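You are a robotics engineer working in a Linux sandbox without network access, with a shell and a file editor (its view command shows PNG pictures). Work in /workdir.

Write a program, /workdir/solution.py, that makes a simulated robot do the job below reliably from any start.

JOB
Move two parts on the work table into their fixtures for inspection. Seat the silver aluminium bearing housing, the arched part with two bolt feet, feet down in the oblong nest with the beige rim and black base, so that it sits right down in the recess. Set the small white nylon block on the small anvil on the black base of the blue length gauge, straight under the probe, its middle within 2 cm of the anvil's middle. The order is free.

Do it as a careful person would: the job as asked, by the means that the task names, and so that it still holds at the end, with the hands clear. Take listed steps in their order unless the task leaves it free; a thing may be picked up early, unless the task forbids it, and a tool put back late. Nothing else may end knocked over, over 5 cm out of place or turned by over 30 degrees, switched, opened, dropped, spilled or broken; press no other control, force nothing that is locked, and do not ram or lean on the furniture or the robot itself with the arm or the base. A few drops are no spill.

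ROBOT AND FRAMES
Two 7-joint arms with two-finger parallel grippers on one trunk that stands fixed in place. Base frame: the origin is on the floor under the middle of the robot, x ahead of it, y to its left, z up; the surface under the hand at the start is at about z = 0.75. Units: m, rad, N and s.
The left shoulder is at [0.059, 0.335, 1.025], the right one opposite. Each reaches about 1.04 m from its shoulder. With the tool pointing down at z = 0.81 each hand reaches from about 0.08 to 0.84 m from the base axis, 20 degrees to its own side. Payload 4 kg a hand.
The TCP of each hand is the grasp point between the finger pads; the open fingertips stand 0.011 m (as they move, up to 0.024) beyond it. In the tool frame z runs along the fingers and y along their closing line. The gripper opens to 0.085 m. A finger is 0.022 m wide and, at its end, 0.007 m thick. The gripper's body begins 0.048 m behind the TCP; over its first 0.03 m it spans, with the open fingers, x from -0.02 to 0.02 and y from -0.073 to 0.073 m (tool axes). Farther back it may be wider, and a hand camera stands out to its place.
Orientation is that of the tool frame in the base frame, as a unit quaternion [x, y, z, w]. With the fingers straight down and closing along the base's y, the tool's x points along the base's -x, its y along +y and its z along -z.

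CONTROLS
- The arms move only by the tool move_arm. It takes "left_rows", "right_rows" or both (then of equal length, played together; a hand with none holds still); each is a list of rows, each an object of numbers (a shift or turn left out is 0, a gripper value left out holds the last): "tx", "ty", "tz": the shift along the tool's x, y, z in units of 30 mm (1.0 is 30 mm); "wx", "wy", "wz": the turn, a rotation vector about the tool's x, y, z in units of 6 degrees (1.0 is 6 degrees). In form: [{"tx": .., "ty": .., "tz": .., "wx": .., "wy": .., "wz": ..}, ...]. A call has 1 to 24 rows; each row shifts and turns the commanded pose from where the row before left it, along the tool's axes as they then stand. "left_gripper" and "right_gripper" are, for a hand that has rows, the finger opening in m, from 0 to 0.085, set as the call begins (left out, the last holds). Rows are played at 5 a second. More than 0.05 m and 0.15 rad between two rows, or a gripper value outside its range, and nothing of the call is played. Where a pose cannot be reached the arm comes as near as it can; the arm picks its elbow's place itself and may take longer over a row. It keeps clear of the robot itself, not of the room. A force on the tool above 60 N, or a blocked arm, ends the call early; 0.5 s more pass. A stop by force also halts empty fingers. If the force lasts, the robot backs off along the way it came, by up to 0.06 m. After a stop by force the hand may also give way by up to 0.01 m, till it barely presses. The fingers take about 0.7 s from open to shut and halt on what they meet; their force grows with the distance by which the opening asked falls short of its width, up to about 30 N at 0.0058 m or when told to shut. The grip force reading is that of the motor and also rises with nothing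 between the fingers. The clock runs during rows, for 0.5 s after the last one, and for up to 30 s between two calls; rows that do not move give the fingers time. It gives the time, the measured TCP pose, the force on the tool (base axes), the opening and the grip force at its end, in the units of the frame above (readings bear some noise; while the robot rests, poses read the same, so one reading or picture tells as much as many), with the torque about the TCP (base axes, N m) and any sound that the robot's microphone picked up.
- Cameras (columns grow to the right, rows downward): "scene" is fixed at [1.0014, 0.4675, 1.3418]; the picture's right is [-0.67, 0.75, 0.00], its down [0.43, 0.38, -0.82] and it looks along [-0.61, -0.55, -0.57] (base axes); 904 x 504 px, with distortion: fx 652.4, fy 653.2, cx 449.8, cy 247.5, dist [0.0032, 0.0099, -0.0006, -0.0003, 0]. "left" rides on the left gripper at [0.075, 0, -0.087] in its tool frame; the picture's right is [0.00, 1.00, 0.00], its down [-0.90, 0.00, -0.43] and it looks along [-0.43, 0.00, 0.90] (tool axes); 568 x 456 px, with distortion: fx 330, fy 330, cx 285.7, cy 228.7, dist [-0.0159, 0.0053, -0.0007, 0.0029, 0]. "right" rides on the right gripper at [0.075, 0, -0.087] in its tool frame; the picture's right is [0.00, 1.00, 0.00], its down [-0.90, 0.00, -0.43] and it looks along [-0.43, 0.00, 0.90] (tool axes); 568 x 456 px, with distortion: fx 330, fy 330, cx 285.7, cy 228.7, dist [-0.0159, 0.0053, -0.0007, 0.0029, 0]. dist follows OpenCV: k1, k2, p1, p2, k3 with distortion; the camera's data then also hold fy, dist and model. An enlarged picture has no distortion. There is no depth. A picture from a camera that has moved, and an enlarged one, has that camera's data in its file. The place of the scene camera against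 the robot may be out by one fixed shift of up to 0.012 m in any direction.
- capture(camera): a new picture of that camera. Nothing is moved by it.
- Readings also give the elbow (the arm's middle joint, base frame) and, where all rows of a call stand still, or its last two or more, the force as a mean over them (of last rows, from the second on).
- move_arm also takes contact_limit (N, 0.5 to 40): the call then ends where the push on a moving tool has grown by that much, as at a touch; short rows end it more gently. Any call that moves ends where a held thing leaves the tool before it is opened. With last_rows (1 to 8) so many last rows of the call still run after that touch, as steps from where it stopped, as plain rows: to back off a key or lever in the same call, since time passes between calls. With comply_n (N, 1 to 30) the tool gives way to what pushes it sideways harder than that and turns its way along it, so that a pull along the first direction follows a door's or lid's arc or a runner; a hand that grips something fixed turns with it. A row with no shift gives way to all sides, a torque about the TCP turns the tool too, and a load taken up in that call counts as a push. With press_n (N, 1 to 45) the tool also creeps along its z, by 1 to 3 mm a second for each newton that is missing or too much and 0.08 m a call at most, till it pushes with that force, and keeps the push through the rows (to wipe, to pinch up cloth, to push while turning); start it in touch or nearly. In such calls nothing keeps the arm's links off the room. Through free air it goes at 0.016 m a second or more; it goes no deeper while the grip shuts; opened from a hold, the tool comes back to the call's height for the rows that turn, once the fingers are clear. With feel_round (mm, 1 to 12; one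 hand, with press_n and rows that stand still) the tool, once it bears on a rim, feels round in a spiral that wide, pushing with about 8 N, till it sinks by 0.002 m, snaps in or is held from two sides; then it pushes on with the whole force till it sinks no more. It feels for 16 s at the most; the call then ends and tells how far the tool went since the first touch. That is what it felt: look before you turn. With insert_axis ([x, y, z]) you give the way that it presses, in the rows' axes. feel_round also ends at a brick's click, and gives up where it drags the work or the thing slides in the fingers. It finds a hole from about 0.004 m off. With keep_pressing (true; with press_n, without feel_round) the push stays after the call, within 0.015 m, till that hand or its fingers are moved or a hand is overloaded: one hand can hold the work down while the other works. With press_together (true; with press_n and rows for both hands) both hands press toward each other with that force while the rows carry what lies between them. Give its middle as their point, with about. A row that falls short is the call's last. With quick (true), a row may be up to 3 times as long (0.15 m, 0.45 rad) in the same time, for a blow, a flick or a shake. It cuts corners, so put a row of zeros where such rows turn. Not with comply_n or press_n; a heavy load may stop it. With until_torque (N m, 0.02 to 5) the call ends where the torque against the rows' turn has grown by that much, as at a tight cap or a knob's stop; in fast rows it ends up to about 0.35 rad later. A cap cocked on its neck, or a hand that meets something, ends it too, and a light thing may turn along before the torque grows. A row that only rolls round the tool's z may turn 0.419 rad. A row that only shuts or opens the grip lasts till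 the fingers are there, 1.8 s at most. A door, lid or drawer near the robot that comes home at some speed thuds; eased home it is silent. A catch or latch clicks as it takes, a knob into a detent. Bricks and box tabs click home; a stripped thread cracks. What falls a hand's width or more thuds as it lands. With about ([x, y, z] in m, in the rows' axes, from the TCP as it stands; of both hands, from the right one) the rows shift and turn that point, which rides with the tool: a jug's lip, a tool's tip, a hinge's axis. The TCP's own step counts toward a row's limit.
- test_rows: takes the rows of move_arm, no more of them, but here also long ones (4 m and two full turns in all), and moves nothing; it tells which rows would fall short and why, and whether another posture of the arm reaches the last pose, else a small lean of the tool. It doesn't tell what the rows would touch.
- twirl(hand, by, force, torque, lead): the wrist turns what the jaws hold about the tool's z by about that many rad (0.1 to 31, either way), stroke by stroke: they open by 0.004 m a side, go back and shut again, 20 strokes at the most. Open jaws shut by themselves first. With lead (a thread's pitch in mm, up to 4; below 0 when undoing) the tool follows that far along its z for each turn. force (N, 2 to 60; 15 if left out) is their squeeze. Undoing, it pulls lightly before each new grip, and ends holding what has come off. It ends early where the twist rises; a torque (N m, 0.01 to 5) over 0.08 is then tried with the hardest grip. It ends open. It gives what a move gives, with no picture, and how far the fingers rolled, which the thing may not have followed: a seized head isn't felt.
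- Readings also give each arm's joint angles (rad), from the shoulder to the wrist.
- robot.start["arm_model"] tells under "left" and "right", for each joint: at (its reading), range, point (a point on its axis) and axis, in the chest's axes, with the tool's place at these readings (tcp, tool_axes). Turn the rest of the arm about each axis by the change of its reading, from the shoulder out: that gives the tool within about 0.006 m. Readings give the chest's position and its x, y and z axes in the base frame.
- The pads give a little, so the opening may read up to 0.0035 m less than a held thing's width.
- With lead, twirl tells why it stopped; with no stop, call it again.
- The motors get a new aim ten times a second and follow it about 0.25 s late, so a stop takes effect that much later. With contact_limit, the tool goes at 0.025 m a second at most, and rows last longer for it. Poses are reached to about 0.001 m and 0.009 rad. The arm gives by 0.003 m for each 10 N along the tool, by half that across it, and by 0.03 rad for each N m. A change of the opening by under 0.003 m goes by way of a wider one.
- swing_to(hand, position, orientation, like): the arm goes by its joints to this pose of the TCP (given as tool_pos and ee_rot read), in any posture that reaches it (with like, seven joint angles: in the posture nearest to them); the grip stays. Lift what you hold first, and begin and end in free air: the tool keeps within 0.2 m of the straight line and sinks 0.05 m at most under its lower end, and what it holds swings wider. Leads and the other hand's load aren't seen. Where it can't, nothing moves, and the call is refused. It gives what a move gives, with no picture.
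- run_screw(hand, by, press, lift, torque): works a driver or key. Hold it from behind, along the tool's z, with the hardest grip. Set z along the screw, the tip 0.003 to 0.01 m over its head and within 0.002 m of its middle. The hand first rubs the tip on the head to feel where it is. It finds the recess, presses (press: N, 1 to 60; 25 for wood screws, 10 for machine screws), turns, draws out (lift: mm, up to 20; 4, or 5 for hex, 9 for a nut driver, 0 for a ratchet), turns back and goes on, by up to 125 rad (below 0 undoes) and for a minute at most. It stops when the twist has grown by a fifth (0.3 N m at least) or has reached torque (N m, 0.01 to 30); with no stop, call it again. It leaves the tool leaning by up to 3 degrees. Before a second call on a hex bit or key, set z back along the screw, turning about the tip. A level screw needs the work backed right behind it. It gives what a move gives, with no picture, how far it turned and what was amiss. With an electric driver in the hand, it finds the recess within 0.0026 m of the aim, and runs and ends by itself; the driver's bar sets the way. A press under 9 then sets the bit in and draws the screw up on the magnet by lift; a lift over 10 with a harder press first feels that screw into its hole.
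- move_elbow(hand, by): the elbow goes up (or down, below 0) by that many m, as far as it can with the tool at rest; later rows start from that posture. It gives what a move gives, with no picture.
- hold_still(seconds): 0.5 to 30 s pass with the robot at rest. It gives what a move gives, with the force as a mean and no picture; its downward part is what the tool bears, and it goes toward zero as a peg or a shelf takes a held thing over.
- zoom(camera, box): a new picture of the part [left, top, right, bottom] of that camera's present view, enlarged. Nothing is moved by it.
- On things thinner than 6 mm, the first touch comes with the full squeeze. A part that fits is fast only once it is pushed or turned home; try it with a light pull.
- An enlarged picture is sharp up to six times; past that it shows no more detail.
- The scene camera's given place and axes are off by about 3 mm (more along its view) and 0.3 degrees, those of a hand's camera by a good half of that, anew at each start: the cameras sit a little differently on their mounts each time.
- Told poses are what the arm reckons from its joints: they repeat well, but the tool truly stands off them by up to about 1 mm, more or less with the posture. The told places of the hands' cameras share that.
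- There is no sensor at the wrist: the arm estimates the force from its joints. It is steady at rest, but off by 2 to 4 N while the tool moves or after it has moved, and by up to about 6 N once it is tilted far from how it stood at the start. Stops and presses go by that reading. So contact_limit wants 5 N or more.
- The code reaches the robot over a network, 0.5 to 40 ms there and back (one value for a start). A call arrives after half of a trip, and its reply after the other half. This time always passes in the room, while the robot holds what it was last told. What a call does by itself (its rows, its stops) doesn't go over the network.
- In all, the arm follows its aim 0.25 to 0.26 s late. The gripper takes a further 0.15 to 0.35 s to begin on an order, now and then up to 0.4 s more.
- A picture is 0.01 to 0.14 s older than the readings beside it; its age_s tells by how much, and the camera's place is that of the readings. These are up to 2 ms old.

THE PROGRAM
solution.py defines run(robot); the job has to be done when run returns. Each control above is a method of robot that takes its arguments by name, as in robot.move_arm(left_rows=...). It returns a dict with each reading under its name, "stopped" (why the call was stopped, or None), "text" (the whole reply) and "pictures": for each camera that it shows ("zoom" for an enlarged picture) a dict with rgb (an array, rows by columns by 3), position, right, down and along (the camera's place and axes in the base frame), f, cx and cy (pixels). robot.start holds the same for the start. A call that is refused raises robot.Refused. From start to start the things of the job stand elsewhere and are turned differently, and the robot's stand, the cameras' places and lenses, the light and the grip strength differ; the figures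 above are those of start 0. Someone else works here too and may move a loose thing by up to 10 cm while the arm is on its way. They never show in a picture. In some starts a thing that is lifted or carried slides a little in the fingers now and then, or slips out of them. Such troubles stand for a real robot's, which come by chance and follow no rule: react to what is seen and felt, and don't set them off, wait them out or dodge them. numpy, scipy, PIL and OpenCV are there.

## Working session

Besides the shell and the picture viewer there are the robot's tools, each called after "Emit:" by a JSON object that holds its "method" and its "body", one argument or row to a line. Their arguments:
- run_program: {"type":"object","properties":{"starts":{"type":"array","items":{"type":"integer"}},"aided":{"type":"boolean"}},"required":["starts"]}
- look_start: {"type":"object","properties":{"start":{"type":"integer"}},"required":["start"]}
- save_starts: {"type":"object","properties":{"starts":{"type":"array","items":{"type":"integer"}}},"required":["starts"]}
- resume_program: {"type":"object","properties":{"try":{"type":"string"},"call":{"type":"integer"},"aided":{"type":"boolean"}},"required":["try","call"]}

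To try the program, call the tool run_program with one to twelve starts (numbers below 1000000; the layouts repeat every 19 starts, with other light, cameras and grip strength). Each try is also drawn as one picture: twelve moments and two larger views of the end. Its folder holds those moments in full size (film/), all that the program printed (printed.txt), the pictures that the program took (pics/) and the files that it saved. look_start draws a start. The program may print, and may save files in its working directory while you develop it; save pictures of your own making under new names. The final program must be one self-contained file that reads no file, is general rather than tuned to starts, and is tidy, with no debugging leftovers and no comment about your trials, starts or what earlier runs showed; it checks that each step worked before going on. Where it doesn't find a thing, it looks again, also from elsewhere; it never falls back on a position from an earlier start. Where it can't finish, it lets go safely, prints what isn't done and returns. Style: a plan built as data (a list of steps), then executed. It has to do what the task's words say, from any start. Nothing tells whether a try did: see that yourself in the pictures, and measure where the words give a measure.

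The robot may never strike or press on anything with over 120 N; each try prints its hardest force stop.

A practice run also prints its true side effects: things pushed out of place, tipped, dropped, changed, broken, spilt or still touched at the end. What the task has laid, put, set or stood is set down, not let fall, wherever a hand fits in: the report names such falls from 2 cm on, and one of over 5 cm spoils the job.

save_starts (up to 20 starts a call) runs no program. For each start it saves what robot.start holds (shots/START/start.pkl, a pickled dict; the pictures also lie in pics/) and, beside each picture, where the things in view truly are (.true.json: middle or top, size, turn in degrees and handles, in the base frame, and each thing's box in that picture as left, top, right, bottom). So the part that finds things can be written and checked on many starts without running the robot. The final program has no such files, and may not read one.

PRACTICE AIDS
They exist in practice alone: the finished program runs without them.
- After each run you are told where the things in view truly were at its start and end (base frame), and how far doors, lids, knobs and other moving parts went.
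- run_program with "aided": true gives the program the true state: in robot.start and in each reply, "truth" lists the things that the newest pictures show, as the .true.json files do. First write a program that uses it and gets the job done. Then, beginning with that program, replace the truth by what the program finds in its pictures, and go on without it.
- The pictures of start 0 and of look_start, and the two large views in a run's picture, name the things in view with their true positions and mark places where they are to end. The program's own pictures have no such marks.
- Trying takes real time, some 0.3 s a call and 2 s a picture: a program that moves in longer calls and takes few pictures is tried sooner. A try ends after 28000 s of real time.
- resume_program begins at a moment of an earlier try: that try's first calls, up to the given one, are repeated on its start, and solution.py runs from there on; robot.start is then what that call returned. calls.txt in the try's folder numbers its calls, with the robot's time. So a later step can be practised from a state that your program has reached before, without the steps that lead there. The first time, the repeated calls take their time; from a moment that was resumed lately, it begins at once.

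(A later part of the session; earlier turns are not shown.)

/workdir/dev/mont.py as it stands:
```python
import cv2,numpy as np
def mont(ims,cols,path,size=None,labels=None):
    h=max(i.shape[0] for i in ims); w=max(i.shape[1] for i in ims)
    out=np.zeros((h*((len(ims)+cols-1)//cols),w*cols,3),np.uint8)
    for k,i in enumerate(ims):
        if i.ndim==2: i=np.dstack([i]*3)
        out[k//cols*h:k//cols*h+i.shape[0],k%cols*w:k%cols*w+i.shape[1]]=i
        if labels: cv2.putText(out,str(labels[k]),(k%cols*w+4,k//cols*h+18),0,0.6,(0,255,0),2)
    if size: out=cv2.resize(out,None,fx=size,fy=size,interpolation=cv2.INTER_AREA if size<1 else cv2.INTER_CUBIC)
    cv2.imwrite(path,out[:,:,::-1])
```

View /workdir/dev/a.png

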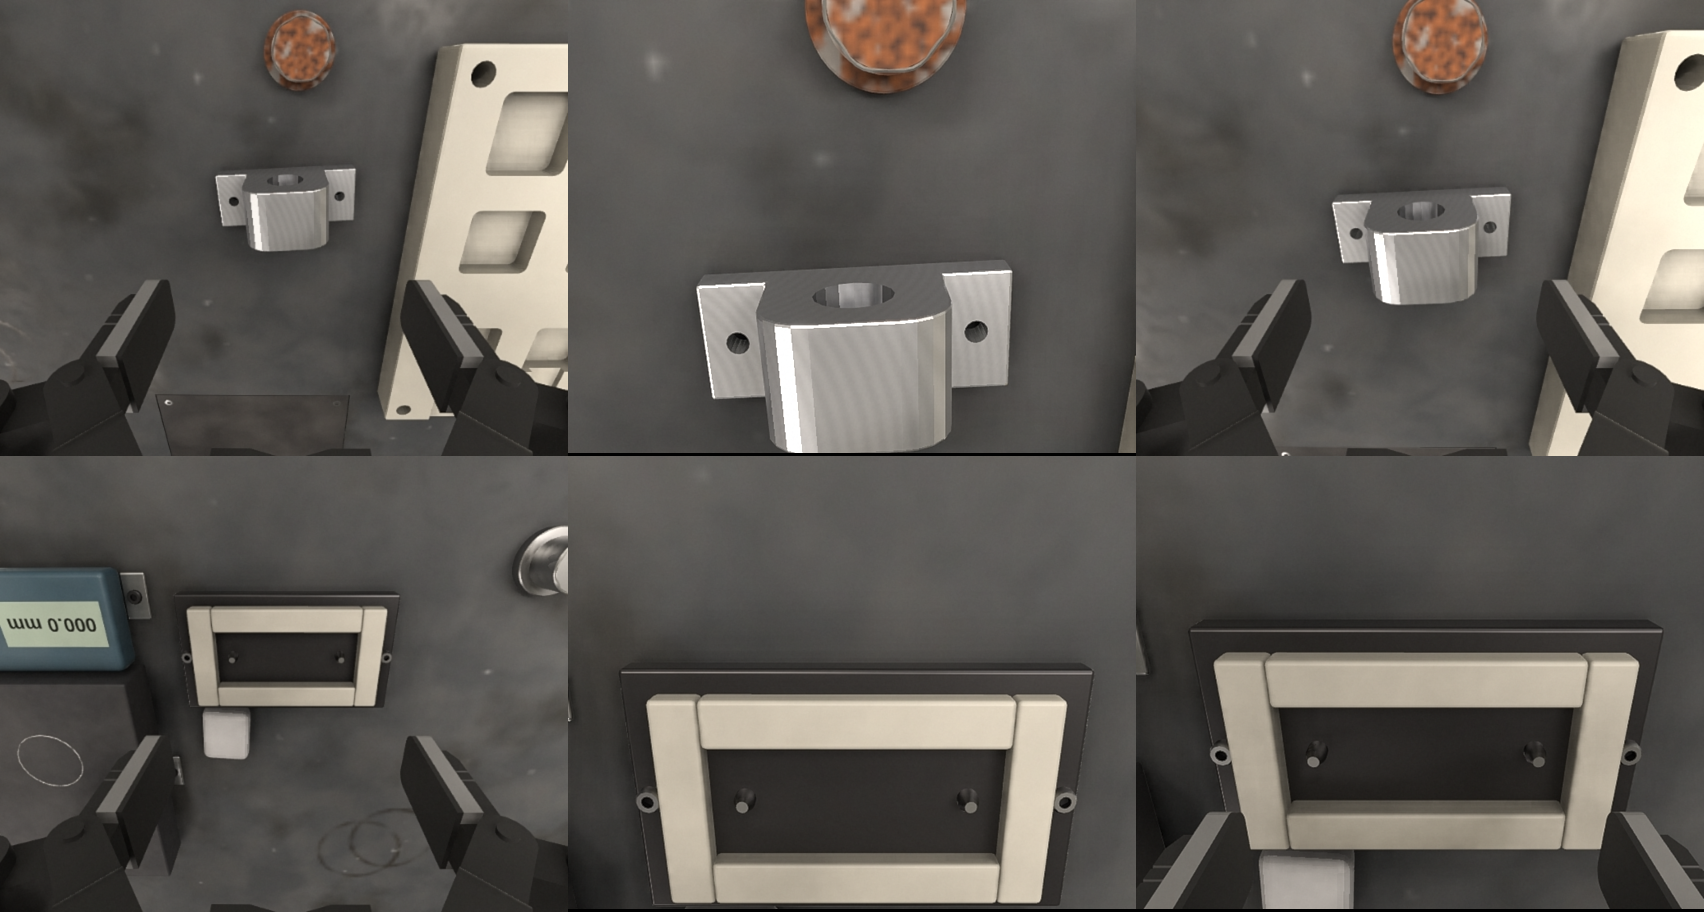

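View /workdir/dev/b.png

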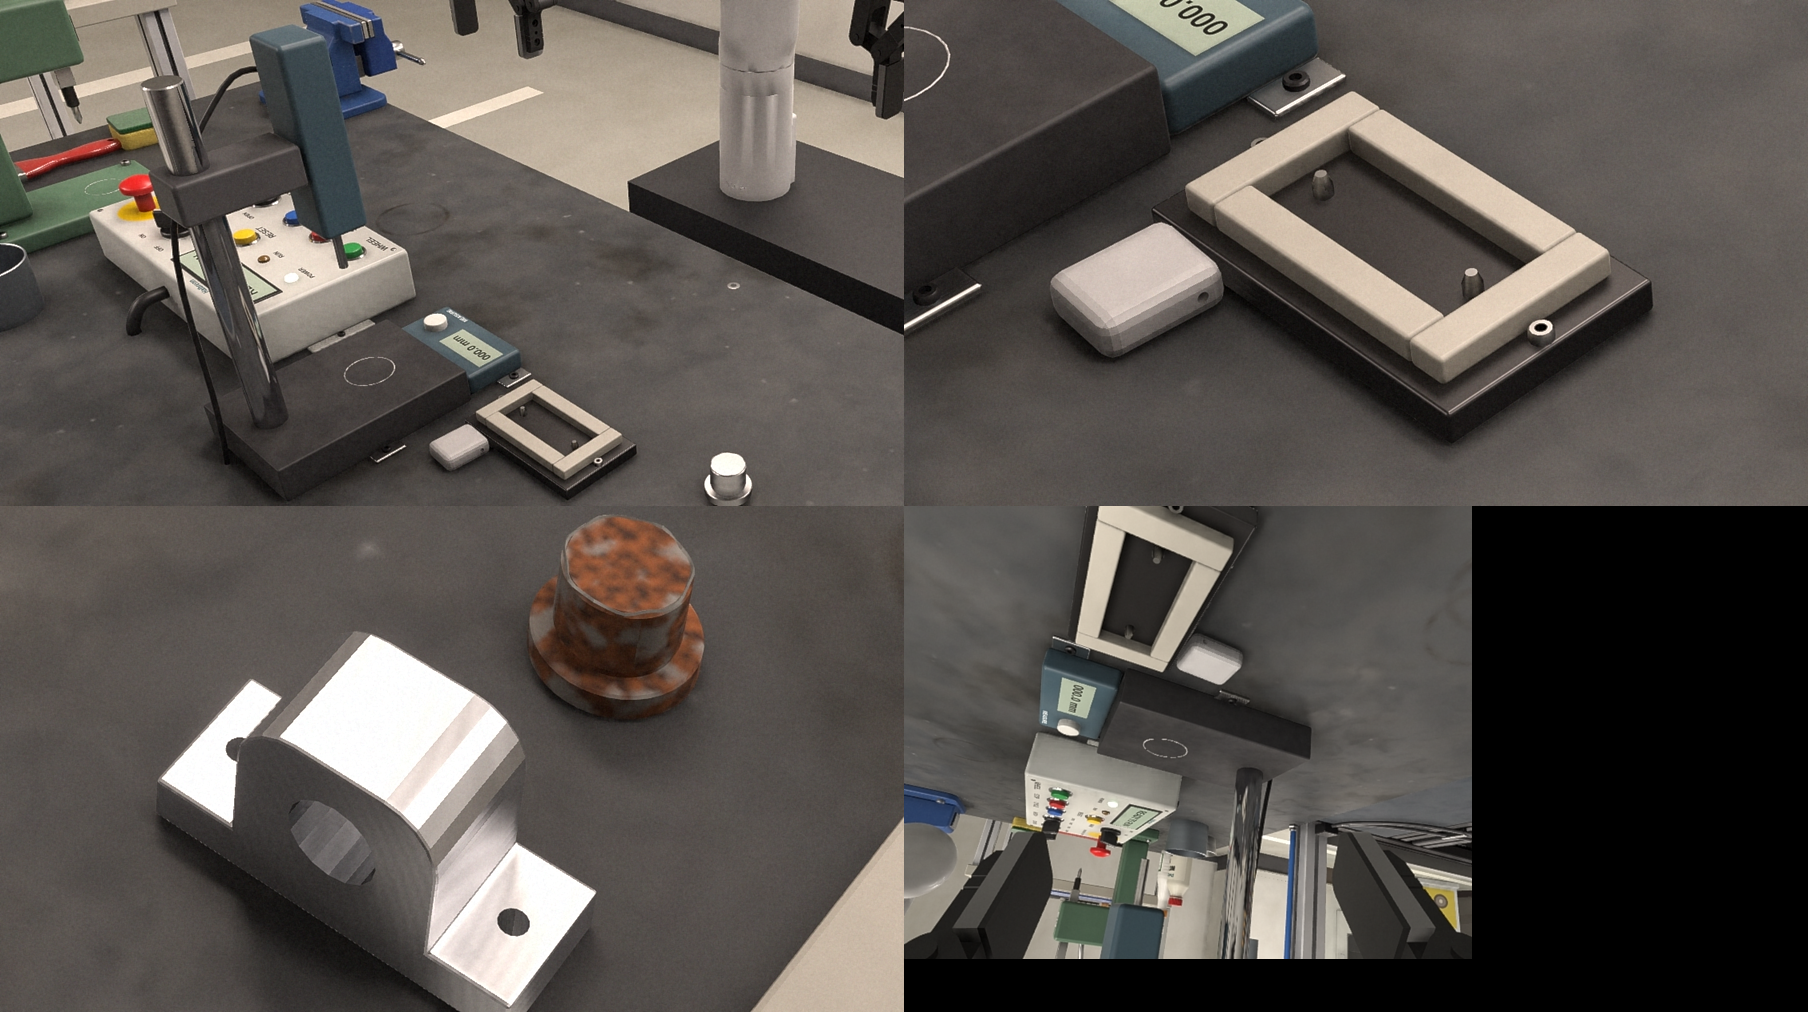

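View /workdir/dev/c.png

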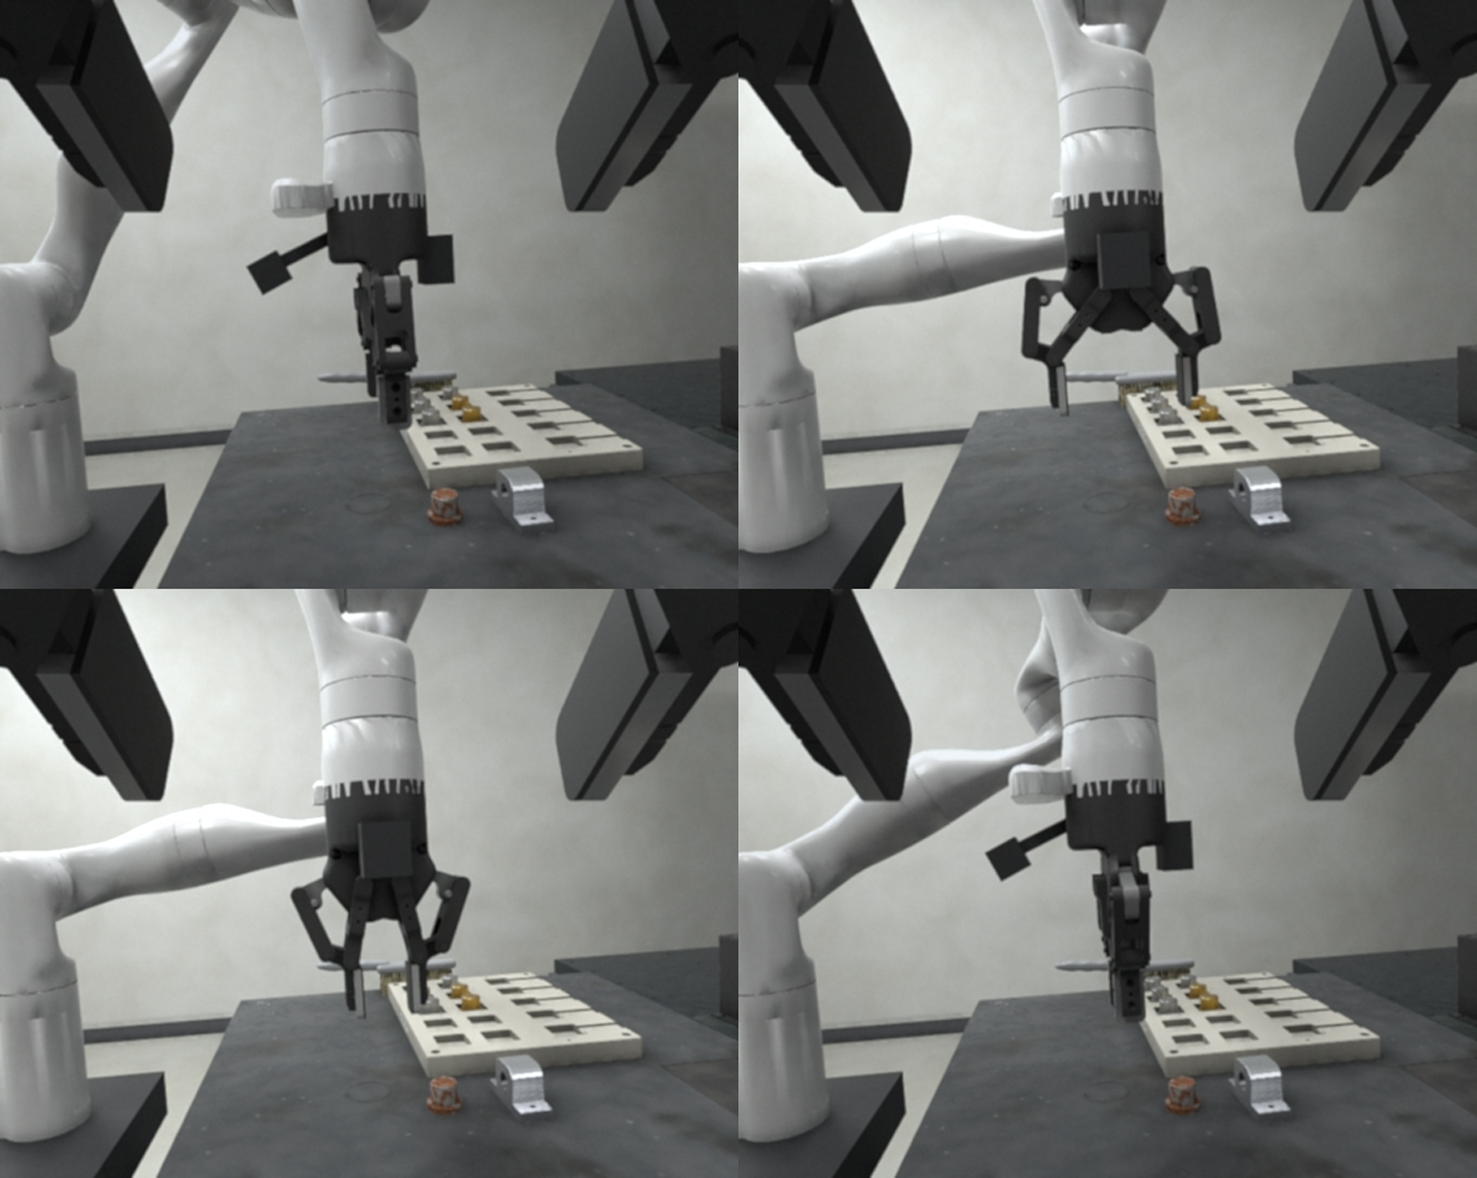

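```bash
cd /workdir/dev; cat > geo.py <<'E'
import numpy as np,cv2
def ray(p,u,v):
    x=(u-p['cx'])/p['f']; y=(v-p['cy'])/p.get('fy',p['f'])
    if 'dist' in p:
        x,y=cv2.undistortPoints(np.array([[[x,y]]]),np.eye(3),np.array(p['dist'],float))[0,0]
    return p['position'],p['right']*x+p['down']*y+p['along']
def hit(p,u,v,ax,val):
    o,d=ray(p,u,v); return o+d*(val-o[ax])/d[ax]
def tri(*obs):
    A=np.zeros((3,3));b=np.zeros(3)
    for p,u,v in obs:
        o,d=ray(p,u,v);d=d/np.linalg.norm(d);M=np.eye(3)-np.outer(d,d);A+=M;b+=M@o
    return np.linalg.solve(A,b)
E
python3 -c "
from geo import *
import pickle
np.set_printoptions(precision=4,suppress=True)
P=pickle.load(open('../runs/002_start0/P.pkl','rb'))
def H(k,ox,oy,pts,t,y=0.0517):
    for n,(u,v) in pts.items():
        print(k,n,hit(P[k],567-(u-ox)/1.3,452-(v-oy)/1.3,1,y)-t)
H('hand1z',0,0,dict(cam_out=(246,268),cam_low=(263,295),cam_in=(291,277),cam_top=(274,250),vis_out=(272,200),vis_low=(280,216),vis_top=(280,178),bodyL=(327,240),bodyR=(426,225),bodylow=(330,262),wL=(322,110),wR=(418,110)),np.array([.4487,.0517,.9494]))
H('hand1z',0,0,dict(box_low=(454,283),box_top=(453,235)),np.array([.4487,.0517,.9494]),0.035)
H('hand2z',738,0,dict(tipL=(1060,409),tipR=(1185,404),kL=(1022,352),kR=(1221,342),kLt=(1026,280),kRt=(1210,268),palm=(1122,331),padtop=(1060,366),padL=(1049,385),padLi=(1066,385)),np.array([.4498,.0501,.9506]))
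H('hand4z',0,589,dict(tipL=(355,1011),tipR=(420,1008),kL=(323,960),kR=(452,953),kLt=(291,892),kRt=(470,882),padtop=(355,968),padL=(344,985),padLi=(362,985)),np.array([.4492,.0491,.9507]))
g=P['s_gauge']
print('probe tip',hit(g,343,268,1,-.285),'probe top',hit(g,337,236,1,-.285))
for n,uv in dict(a=(279,472),b=(467,373),c=(374,320),d=(205,406)).items(): print('base',n,hit(g,*uv,2,.785))
print('col',hit(g,268,415,2,.785),hit(g,249,415,2,.785),hit(g,287,410,2,.785))
print('coltop',hit(g,161,82,1,-.285))
print('head bottom near corner',hit(g,332,238,1,-.265),hit(g,365,224,1,-.265),'top',hit(g,284,43,1,-.265),hit(g,326,35,1,-.265))
print('arm',hit(g,187,228,1,-.26),hit(g,173,188,1,-.26),hit(g,306,183,1,-.26))
print('disp',hit(g,520,349,2,.772),hit(g,447,306,2,.772),hit(g,472,374,2,.772))
print('panel',hit(g,412,256,2,.81),hit(g,265,320,2,.81),hit(g,415,295,2,.755))
n=P['n2z']
for k,(u,v) in dict(o1=(1216,660),o2=(1637,661),o3=(1251,848),o4=(1604,848),i1=(1279,707),i2=(1575,707),i3=(1289,815),i4=(1564,815),p1=(1313,761),p2=(1538,762)).items(): print('nest',k,hit(n,u-1136,v-456,2,.772)-[.58,-.12,0])
h=P['h1z']
for k,(u,v) in dict(a=(698,286),b=(1011,270),c=(713,398),d=(1007,384),h1=(738,343),h2=(976,331),e=(765,283),f=(943,274)).items(): print('hous',k,hit(h,u-568,v,2,.762)-[.618,.243,0])
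s=P['s_hous']
for k,a,b in (('hole',(976,331),(513,921)),('corner',(1011,270),(596,892)),('c2',(1007,384),(510,1005)),('c3',(713,398),(159,780)),('c4',(698,286),(250,680)),('root',(943,274),(518,843))):
    print(k,tri((h,a[0]-568,a[1]),(s,b[0],b[1]-506))-[.618,.243,0])
"
```

```text
hand1z cam_out [-0.097   0.      0.1034]
hand1z cam_low [-0.0861  0.      0.083 ]
hand1z cam_in [-0.0649  0.      0.0949]
hand1z cam_top [-0.0759  0.      0.1154]
hand1z vis_out [-0.075   0.      0.1516]
hand1z vis_low [-0.07    0.      0.1398]
hand1z vis_top [-0.0682  0.      0.1671]
hand1z bodyL [-0.0369  0.      0.1205]
hand1z bodyR [0.0374 0.     0.1277]
hand1z bodylow [-0.0357  0.      0.1043]
hand1z wL [-0.0348  0.      0.2143]
hand1z wR [0.0355 0.     0.212 ]
hand1z box_low [ 0.0525 -0.0167  0.0842]
hand1z box_top [ 0.0533 -0.0167  0.1188]
hand2z tipL [-0.0491  0.0016 -0.0068]
hand2z tipR [ 0.0463  0.0016 -0.0105]
hand2z kL [-0.0745  0.0016  0.0383]
hand2z kR [0.0764 0.0016 0.0353]
hand2z kLt [-0.0681  0.0016  0.0914]
hand2z kRt [0.0702 0.0016 0.0923]
hand2z palm [0.0008 0.0016 0.0489]
hand2z padtop [-0.0471  0.0016  0.0258]
hand2z padL [-0.0562  0.0016  0.0121]
hand2z padLi [-0.0435  0.0016  0.0111]
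hand4z tipL [-0.0243  0.0026 -0.0188]
hand4z tipR [ 0.0254  0.0026 -0.0205]
hand4z kL [-0.046   0.0026  0.0219]
hand4z kR [0.0522 0.0026 0.02  ]
hand4z kLt [-0.0664  0.0026  0.0743]
hand4z kRt [0.0685 0.0026 0.0733]
hand4z padtop [-0.0224  0.0026  0.0141]
hand4z padL [-0.0314  0.0026  0.0018]
hand4z padLi [-0.0179  0.0026  0.0007]
probe tip [ 0.6572 -0.285   0.8898] probe top [ 0.6555 -0.285   0.92  ]
base a [ 0.7824 -0.2135  0.785 ]
base b [ 0.6024 -0.2107  0.785 ]
base c [ 0.6104 -0.3489  0.785 ]
base d [ 0.7823 -0.3401  0.785 ]
col [ 0.7521 -0.2879  0.785 ] [ 0.763 -0.3    0.785] [ 0.7378 -0.2821  0.785 ]
coltop [ 0.7512 -0.285   1.0805]
head bottom near corner [ 0.6692 -0.265   0.9313] [ 0.6388 -0.265   0.9318] top [ 0.6682 -0.265   1.0912] [ 0.6353 -0.265   1.0889]
arm [ 0.7739 -0.26    0.9848] [ 0.7741 -0.26    1.0165] [ 0.6808 -0.26    0.9862]
disp [ 0.5362 -0.2204  0.772 ] [ 0.5377 -0.3353  0.772 ] [ 0.5909 -0.2218  0.772 ]
panel [ 0.5366 -0.3867  0.81  ] [ 0.6953 -0.3875  0.81  ] [ 0.5337 -0.4025  0.755 ]
nest o1 [-0.0334 -0.0572  0.772 ]
nest o2 [-0.0332  0.0594  0.772 ]
nest o3 [ 0.0313 -0.0571  0.772 ]
nest o4 [0.0312 0.0603 0.772 ]
nest i1 [-0.0194 -0.0415  0.772 ]
nest i2 [-0.0194  0.044   0.772 ]
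nest i3 [ 0.0181 -0.0429  0.772 ]
nest i4 [0.018  0.0454 0.772 ]
nest p1 [-0.0016 -0.0334  0.772 ]
nest p2 [-0.0013  0.0351  0.772 ]
hous a [-0.016  -0.0442  0.762 ]
hous b [-0.0206  0.0441  0.762 ]
hous c [ 0.0191 -0.0429  0.762 ]
hous d [0.0144 0.0461 0.762 ]
hous h1 [ 0.0013 -0.0341  0.762 ]
hous h2 [-0.0025  0.0356  0.762 ]
hous e [-0.0168 -0.0252  0.762 ]
hous f [-0.0195  0.0251  0.762 ]
hole [0.0014 0.035  0.7539]
corner [-0.0171  0.044   0.7531]
c2 [0.0187 0.0459 0.7544]
c3 [ 0.0238 -0.0455  0.7525]
c4 [-0.0124 -0.0477  0.7509]
root [-0.0161  0.0244  0.753 ]
```

```bash
cd /workdir/dev; python3 -c "
from mont import *
import pickle
S=[pickle.load(open(f'../shots/{i}/start.pkl','rb')) for i in range(19)]
for s in S: print(s['left_joint angles'],s['right_joint angles'],s['pictures']['left']['f'],s['pictures']['left']['dist'],s['pictures']['scene']['f'],s['left_ee_rot'])
mont([s['pictures']['left']['rgb'][120:400] for s in S[1:]],3,'a.png',labels=range(1,19))
from scipy.spatial.transform import Rotation as R
for s in S:
  for h in ('left',):
    p=s['pictures'][h];M=R.from_quat(s[h+'_ee_rot']).as_matrix();print(np.round(M.T@(p['position']-s[h+'_tool_pos']),4),np.round(M.T@p['along'],3),p['cx'],p['cy'])
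"
```

```text
[-0.14, 0.346, -0.833, 1.433, 0.255, 1.475, 2.454] [-0.759, 0.63, -1.48, 1.559, 0.628, 1.527, 2.409] 330.0 [-0.0159  0.0053 -0.0007  0.0029  0.    ] 652.4 [0.0, 1.0, 0.0, 0.0]
[-0.173, 0.419, -0.586, 1.527, 0.239, 1.267, 2.697] [-0.145, 0.572, -0.792, 1.431, 0.41, 1.306, 2.466] 330.0 [-0.0159  0.0053 -0.0007  0.0029  0.    ] 571.4 [0.0, 1.0, 0.0, 0.001]
[-0.162, 0.466, -0.719, 1.351, 0.304, 1.435, 2.599] [-0.843, 0.606, -1.531, 1.552, 0.602, 1.566, 2.456] 330.0 [-0.0159  0.0053 -0.0007  0.0029  0.    ] 512.6 [0.0, 1.0, 0.0, 0.0]
[0.054, 0.183, -0.365, 1.56, 0.066, 1.41, 2.719] [-0.161, 0.304, -0.789, 1.468, 0.216, 1.459, 2.513] 330.0 [-0.0159  0.0053 -0.0007  0.0029  0.    ] 572.6 [0.001, 1.0, 0.0, 0.0]
[-0.051, 0.333, -0.37, 1.405, 0.119, 1.424, 2.824] [-0.442, 0.576, -1.14, 1.459, 0.524, 1.436, 2.438] 330.0 [-0.0159  0.0053 -0.0007  0.0029  0.    ] 518.2 [0.001, 1.0, -0.001, 0.0]
[-0.302, 0.41, -0.71, 1.557, 0.276, 1.278, 2.693] [-0.152, 0.323, -0.784, 1.529, 0.23, 1.384, 2.494] 330.0 [-0.0159  0.0053 -0.0007  0.0029  0.    ] 594.9 [0.001, 1.0, 0.001, 0.0]
[0.246, 0.349, -0.391, 1.382, 0.133, 1.436, 2.508] [-0.428, 0.475, -0.934, 1.557, 0.391, 1.309, 2.585] 330.0 [-0.0159  0.0053 -0.0007  0.0029  0.    ] 667.1 [0.0, 1.0, 0.0, 0.0]
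[0.349, 0.398, -0.344, 1.281, 0.129, 1.482, 2.464] [-0.834, 0.604, -1.524, 1.55, 0.606, 1.564, 2.456] 330.0 [-0.0159  0.0053 -0.0007  0.0029  0.    ] 632.9 [0.001, 1.0, -0.001, 0.0]
[0.131, 0.377, -0.545, 1.464, 0.197, 1.356, 2.454] [-0.67, 0.614, -1.4, 1.515, 0.606, 1.518, 2.412] 330.0 [-0.0159  0.0053 -0.0007  0.0029  0.    ] 565.0 [0.0, 1.0, 0.001, 0.0]
[0.208, 0.606, -0.476, 1.199, 0.269, 1.396, 2.487] [-0.534, 0.578, -1.216, 1.501, 0.543, 1.438, 2.442] 330.0 [-0.0159  0.0053 -0.0007  0.0029  0.    ] 683.5 [0.0, 1.0, 0.0, 0.0]
[0.225, 0.363, -0.445, 1.339, 0.154, 1.477, 2.482] [-0.593, 0.82, -1.258, 1.375, 0.775, 1.484, 2.52] 330.0 [-0.0159  0.0053 -0.0007  0.0029  0.    ] 615.0 [0.0, 1.0, 0.0, -0.001]
[-0.808, 0.435, -0.009, 1.484, 0.005, 1.225, -2.342] [-0.398, 0.55, -1.04, 1.484, 0.476, 1.381, 2.475] 330.0 [-0.0159  0.0053 -0.0007  0.0029  0.    ] 683.5 [0.001, 1.0, 0.0, -0.001]
[-0.204, 0.417, -0.668, 1.426, 0.257, 1.386, 2.672] [0.037, 0.559, -0.6, 1.316, 0.311, 1.36, 2.51] 330.0 [-0.0159  0.0053 -0.0007  0.0029  0.    ] 683.5 [0.0, 1.0, -0.001, 0.0]
[-0.339, 0.422, -0.819, 1.457, 0.309, 1.396, 2.653] [0.026, 0.382, -0.691, 1.424, 0.243, 1.421, 2.423] 330.0 [-0.0159  0.0053 -0.0007  0.0029  0.    ] 683.5 [0.0, 1.0, 0.0, 0.0]
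[-0.66, 0.435, -1.15, 1.511, 0.4, 1.45, 2.639] [-0.337, 0.539, -0.951, 1.487, 0.443, 1.344, 2.494] 330.0 [-0.0159  0.0053 -0.0007  0.0029  0.    ] 549.5 [0.0, 1.0, 0.0, 0.001]
[-0.072, 0.511, -0.604, 1.47, 0.297, 1.255, 2.574] [-0.513, 0.695, -1.044, 1.408, 0.599, 1.377, 2.599] 330.0 [-0.0159  0.0053 -0.0007  0.0029  0.    ] 683.5 [-0.001, 1.0, 0.0, -0.001]
[0.187, 0.639, -0.543, 1.213, 0.319, 1.374, 2.44] [-0.881, 0.668, -1.595, 1.63, 0.668, 1.539, 2.396] 330.0 [-0.0159  0.0053 -0.0007  0.0029  0.    ] 537.0 [0.001, 1.0, 0.0, 0.0]
[-0.522, 0.712, -1.274, 1.452, 0.681, 1.471, 2.395] [-0.344, 0.569, -0.981, 1.513, 0.48, 1.316, 2.456] 330.0 [-0.0159  0.0053 -0.0007  0.0029  0.    ] 560.6 [0.0, 1.0, 0.001, 0.0]
[-0.496, 0.422, -1.007, 1.419, 0.356, 1.491, 2.646] [-0.154, 0.309, -0.787, 1.457, 0.218, 1.466, 2.508] 330.0 [-0.0159  0.0053 -0.0007  0.0029  0.    ] 638.5 [0.002, 1.0, 0.0, 0.001]
[ 0.076   0.0008 -0.0862] [-0.432 -0.     0.902] 285.7 228.7
[ 0.0738  0.     -0.0862] [-0.43  -0.002  0.903] 285.7 228.7
[ 0.0744 -0.0009 -0.0862] [-0.432  0.001  0.902] 285.7 228.7
[ 0.0763  0.     -0.0858] [-0.43  -0.001  0.903] 285.7 228.7
[ 0.0761 -0.0003 -0.0862] [-0.429  0.     0.903] 285.7 228.7
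[ 0.0755  0.0009 -0.0859] [-0.43  -0.001  0.903] 285.7 228.7
[ 0.0759  0.0001 -0.0862] [-0.43  -0.001  0.903] 285.7 228.7
[ 0.0755  0.0002 -0.0863] [-0.429  0.001  0.903] 285.7 228.7
[ 0.0742  0.0011 -0.0857] [-0.43   0.001  0.903] 285.7 228.7
[ 0.076   0.0004 -0.0863] [-0.429 -0.     0.903] 285.7 228.7
[ 0.0747 -0.0008 -0.0863] [-0.432 -0.     0.902] 285.7 228.7
[ 0.076   0.0005 -0.0862] [-0.43   0.003  0.903] 285.7 228.7
[ 0.0761 -0.0006 -0.086 ] [-0.429 -0.002  0.903] 285.7 228.7
[ 0.0742  0.0007 -0.0858] [-0.431  0.     0.902] 285.7 228.7
[ 0.0744 -0.0002 -0.0862] [-0.43  -0.001  0.903] 285.7 228.7
[ 0.0744 -0.0008 -0.0863] [-0.43  -0.001  0.903] 285.7 228.7
[ 0.0749  0.0006 -0.0864] [-0.431  0.003  0.902] 285.7 228.7
[ 0.0756  0.0012 -0.0861] [-0.431 -0.     0.902] 285.7 228.7
[ 0.074  -0.0003 -0.0863] [-0.43   0.001  0.903] 285.7 228.7
```

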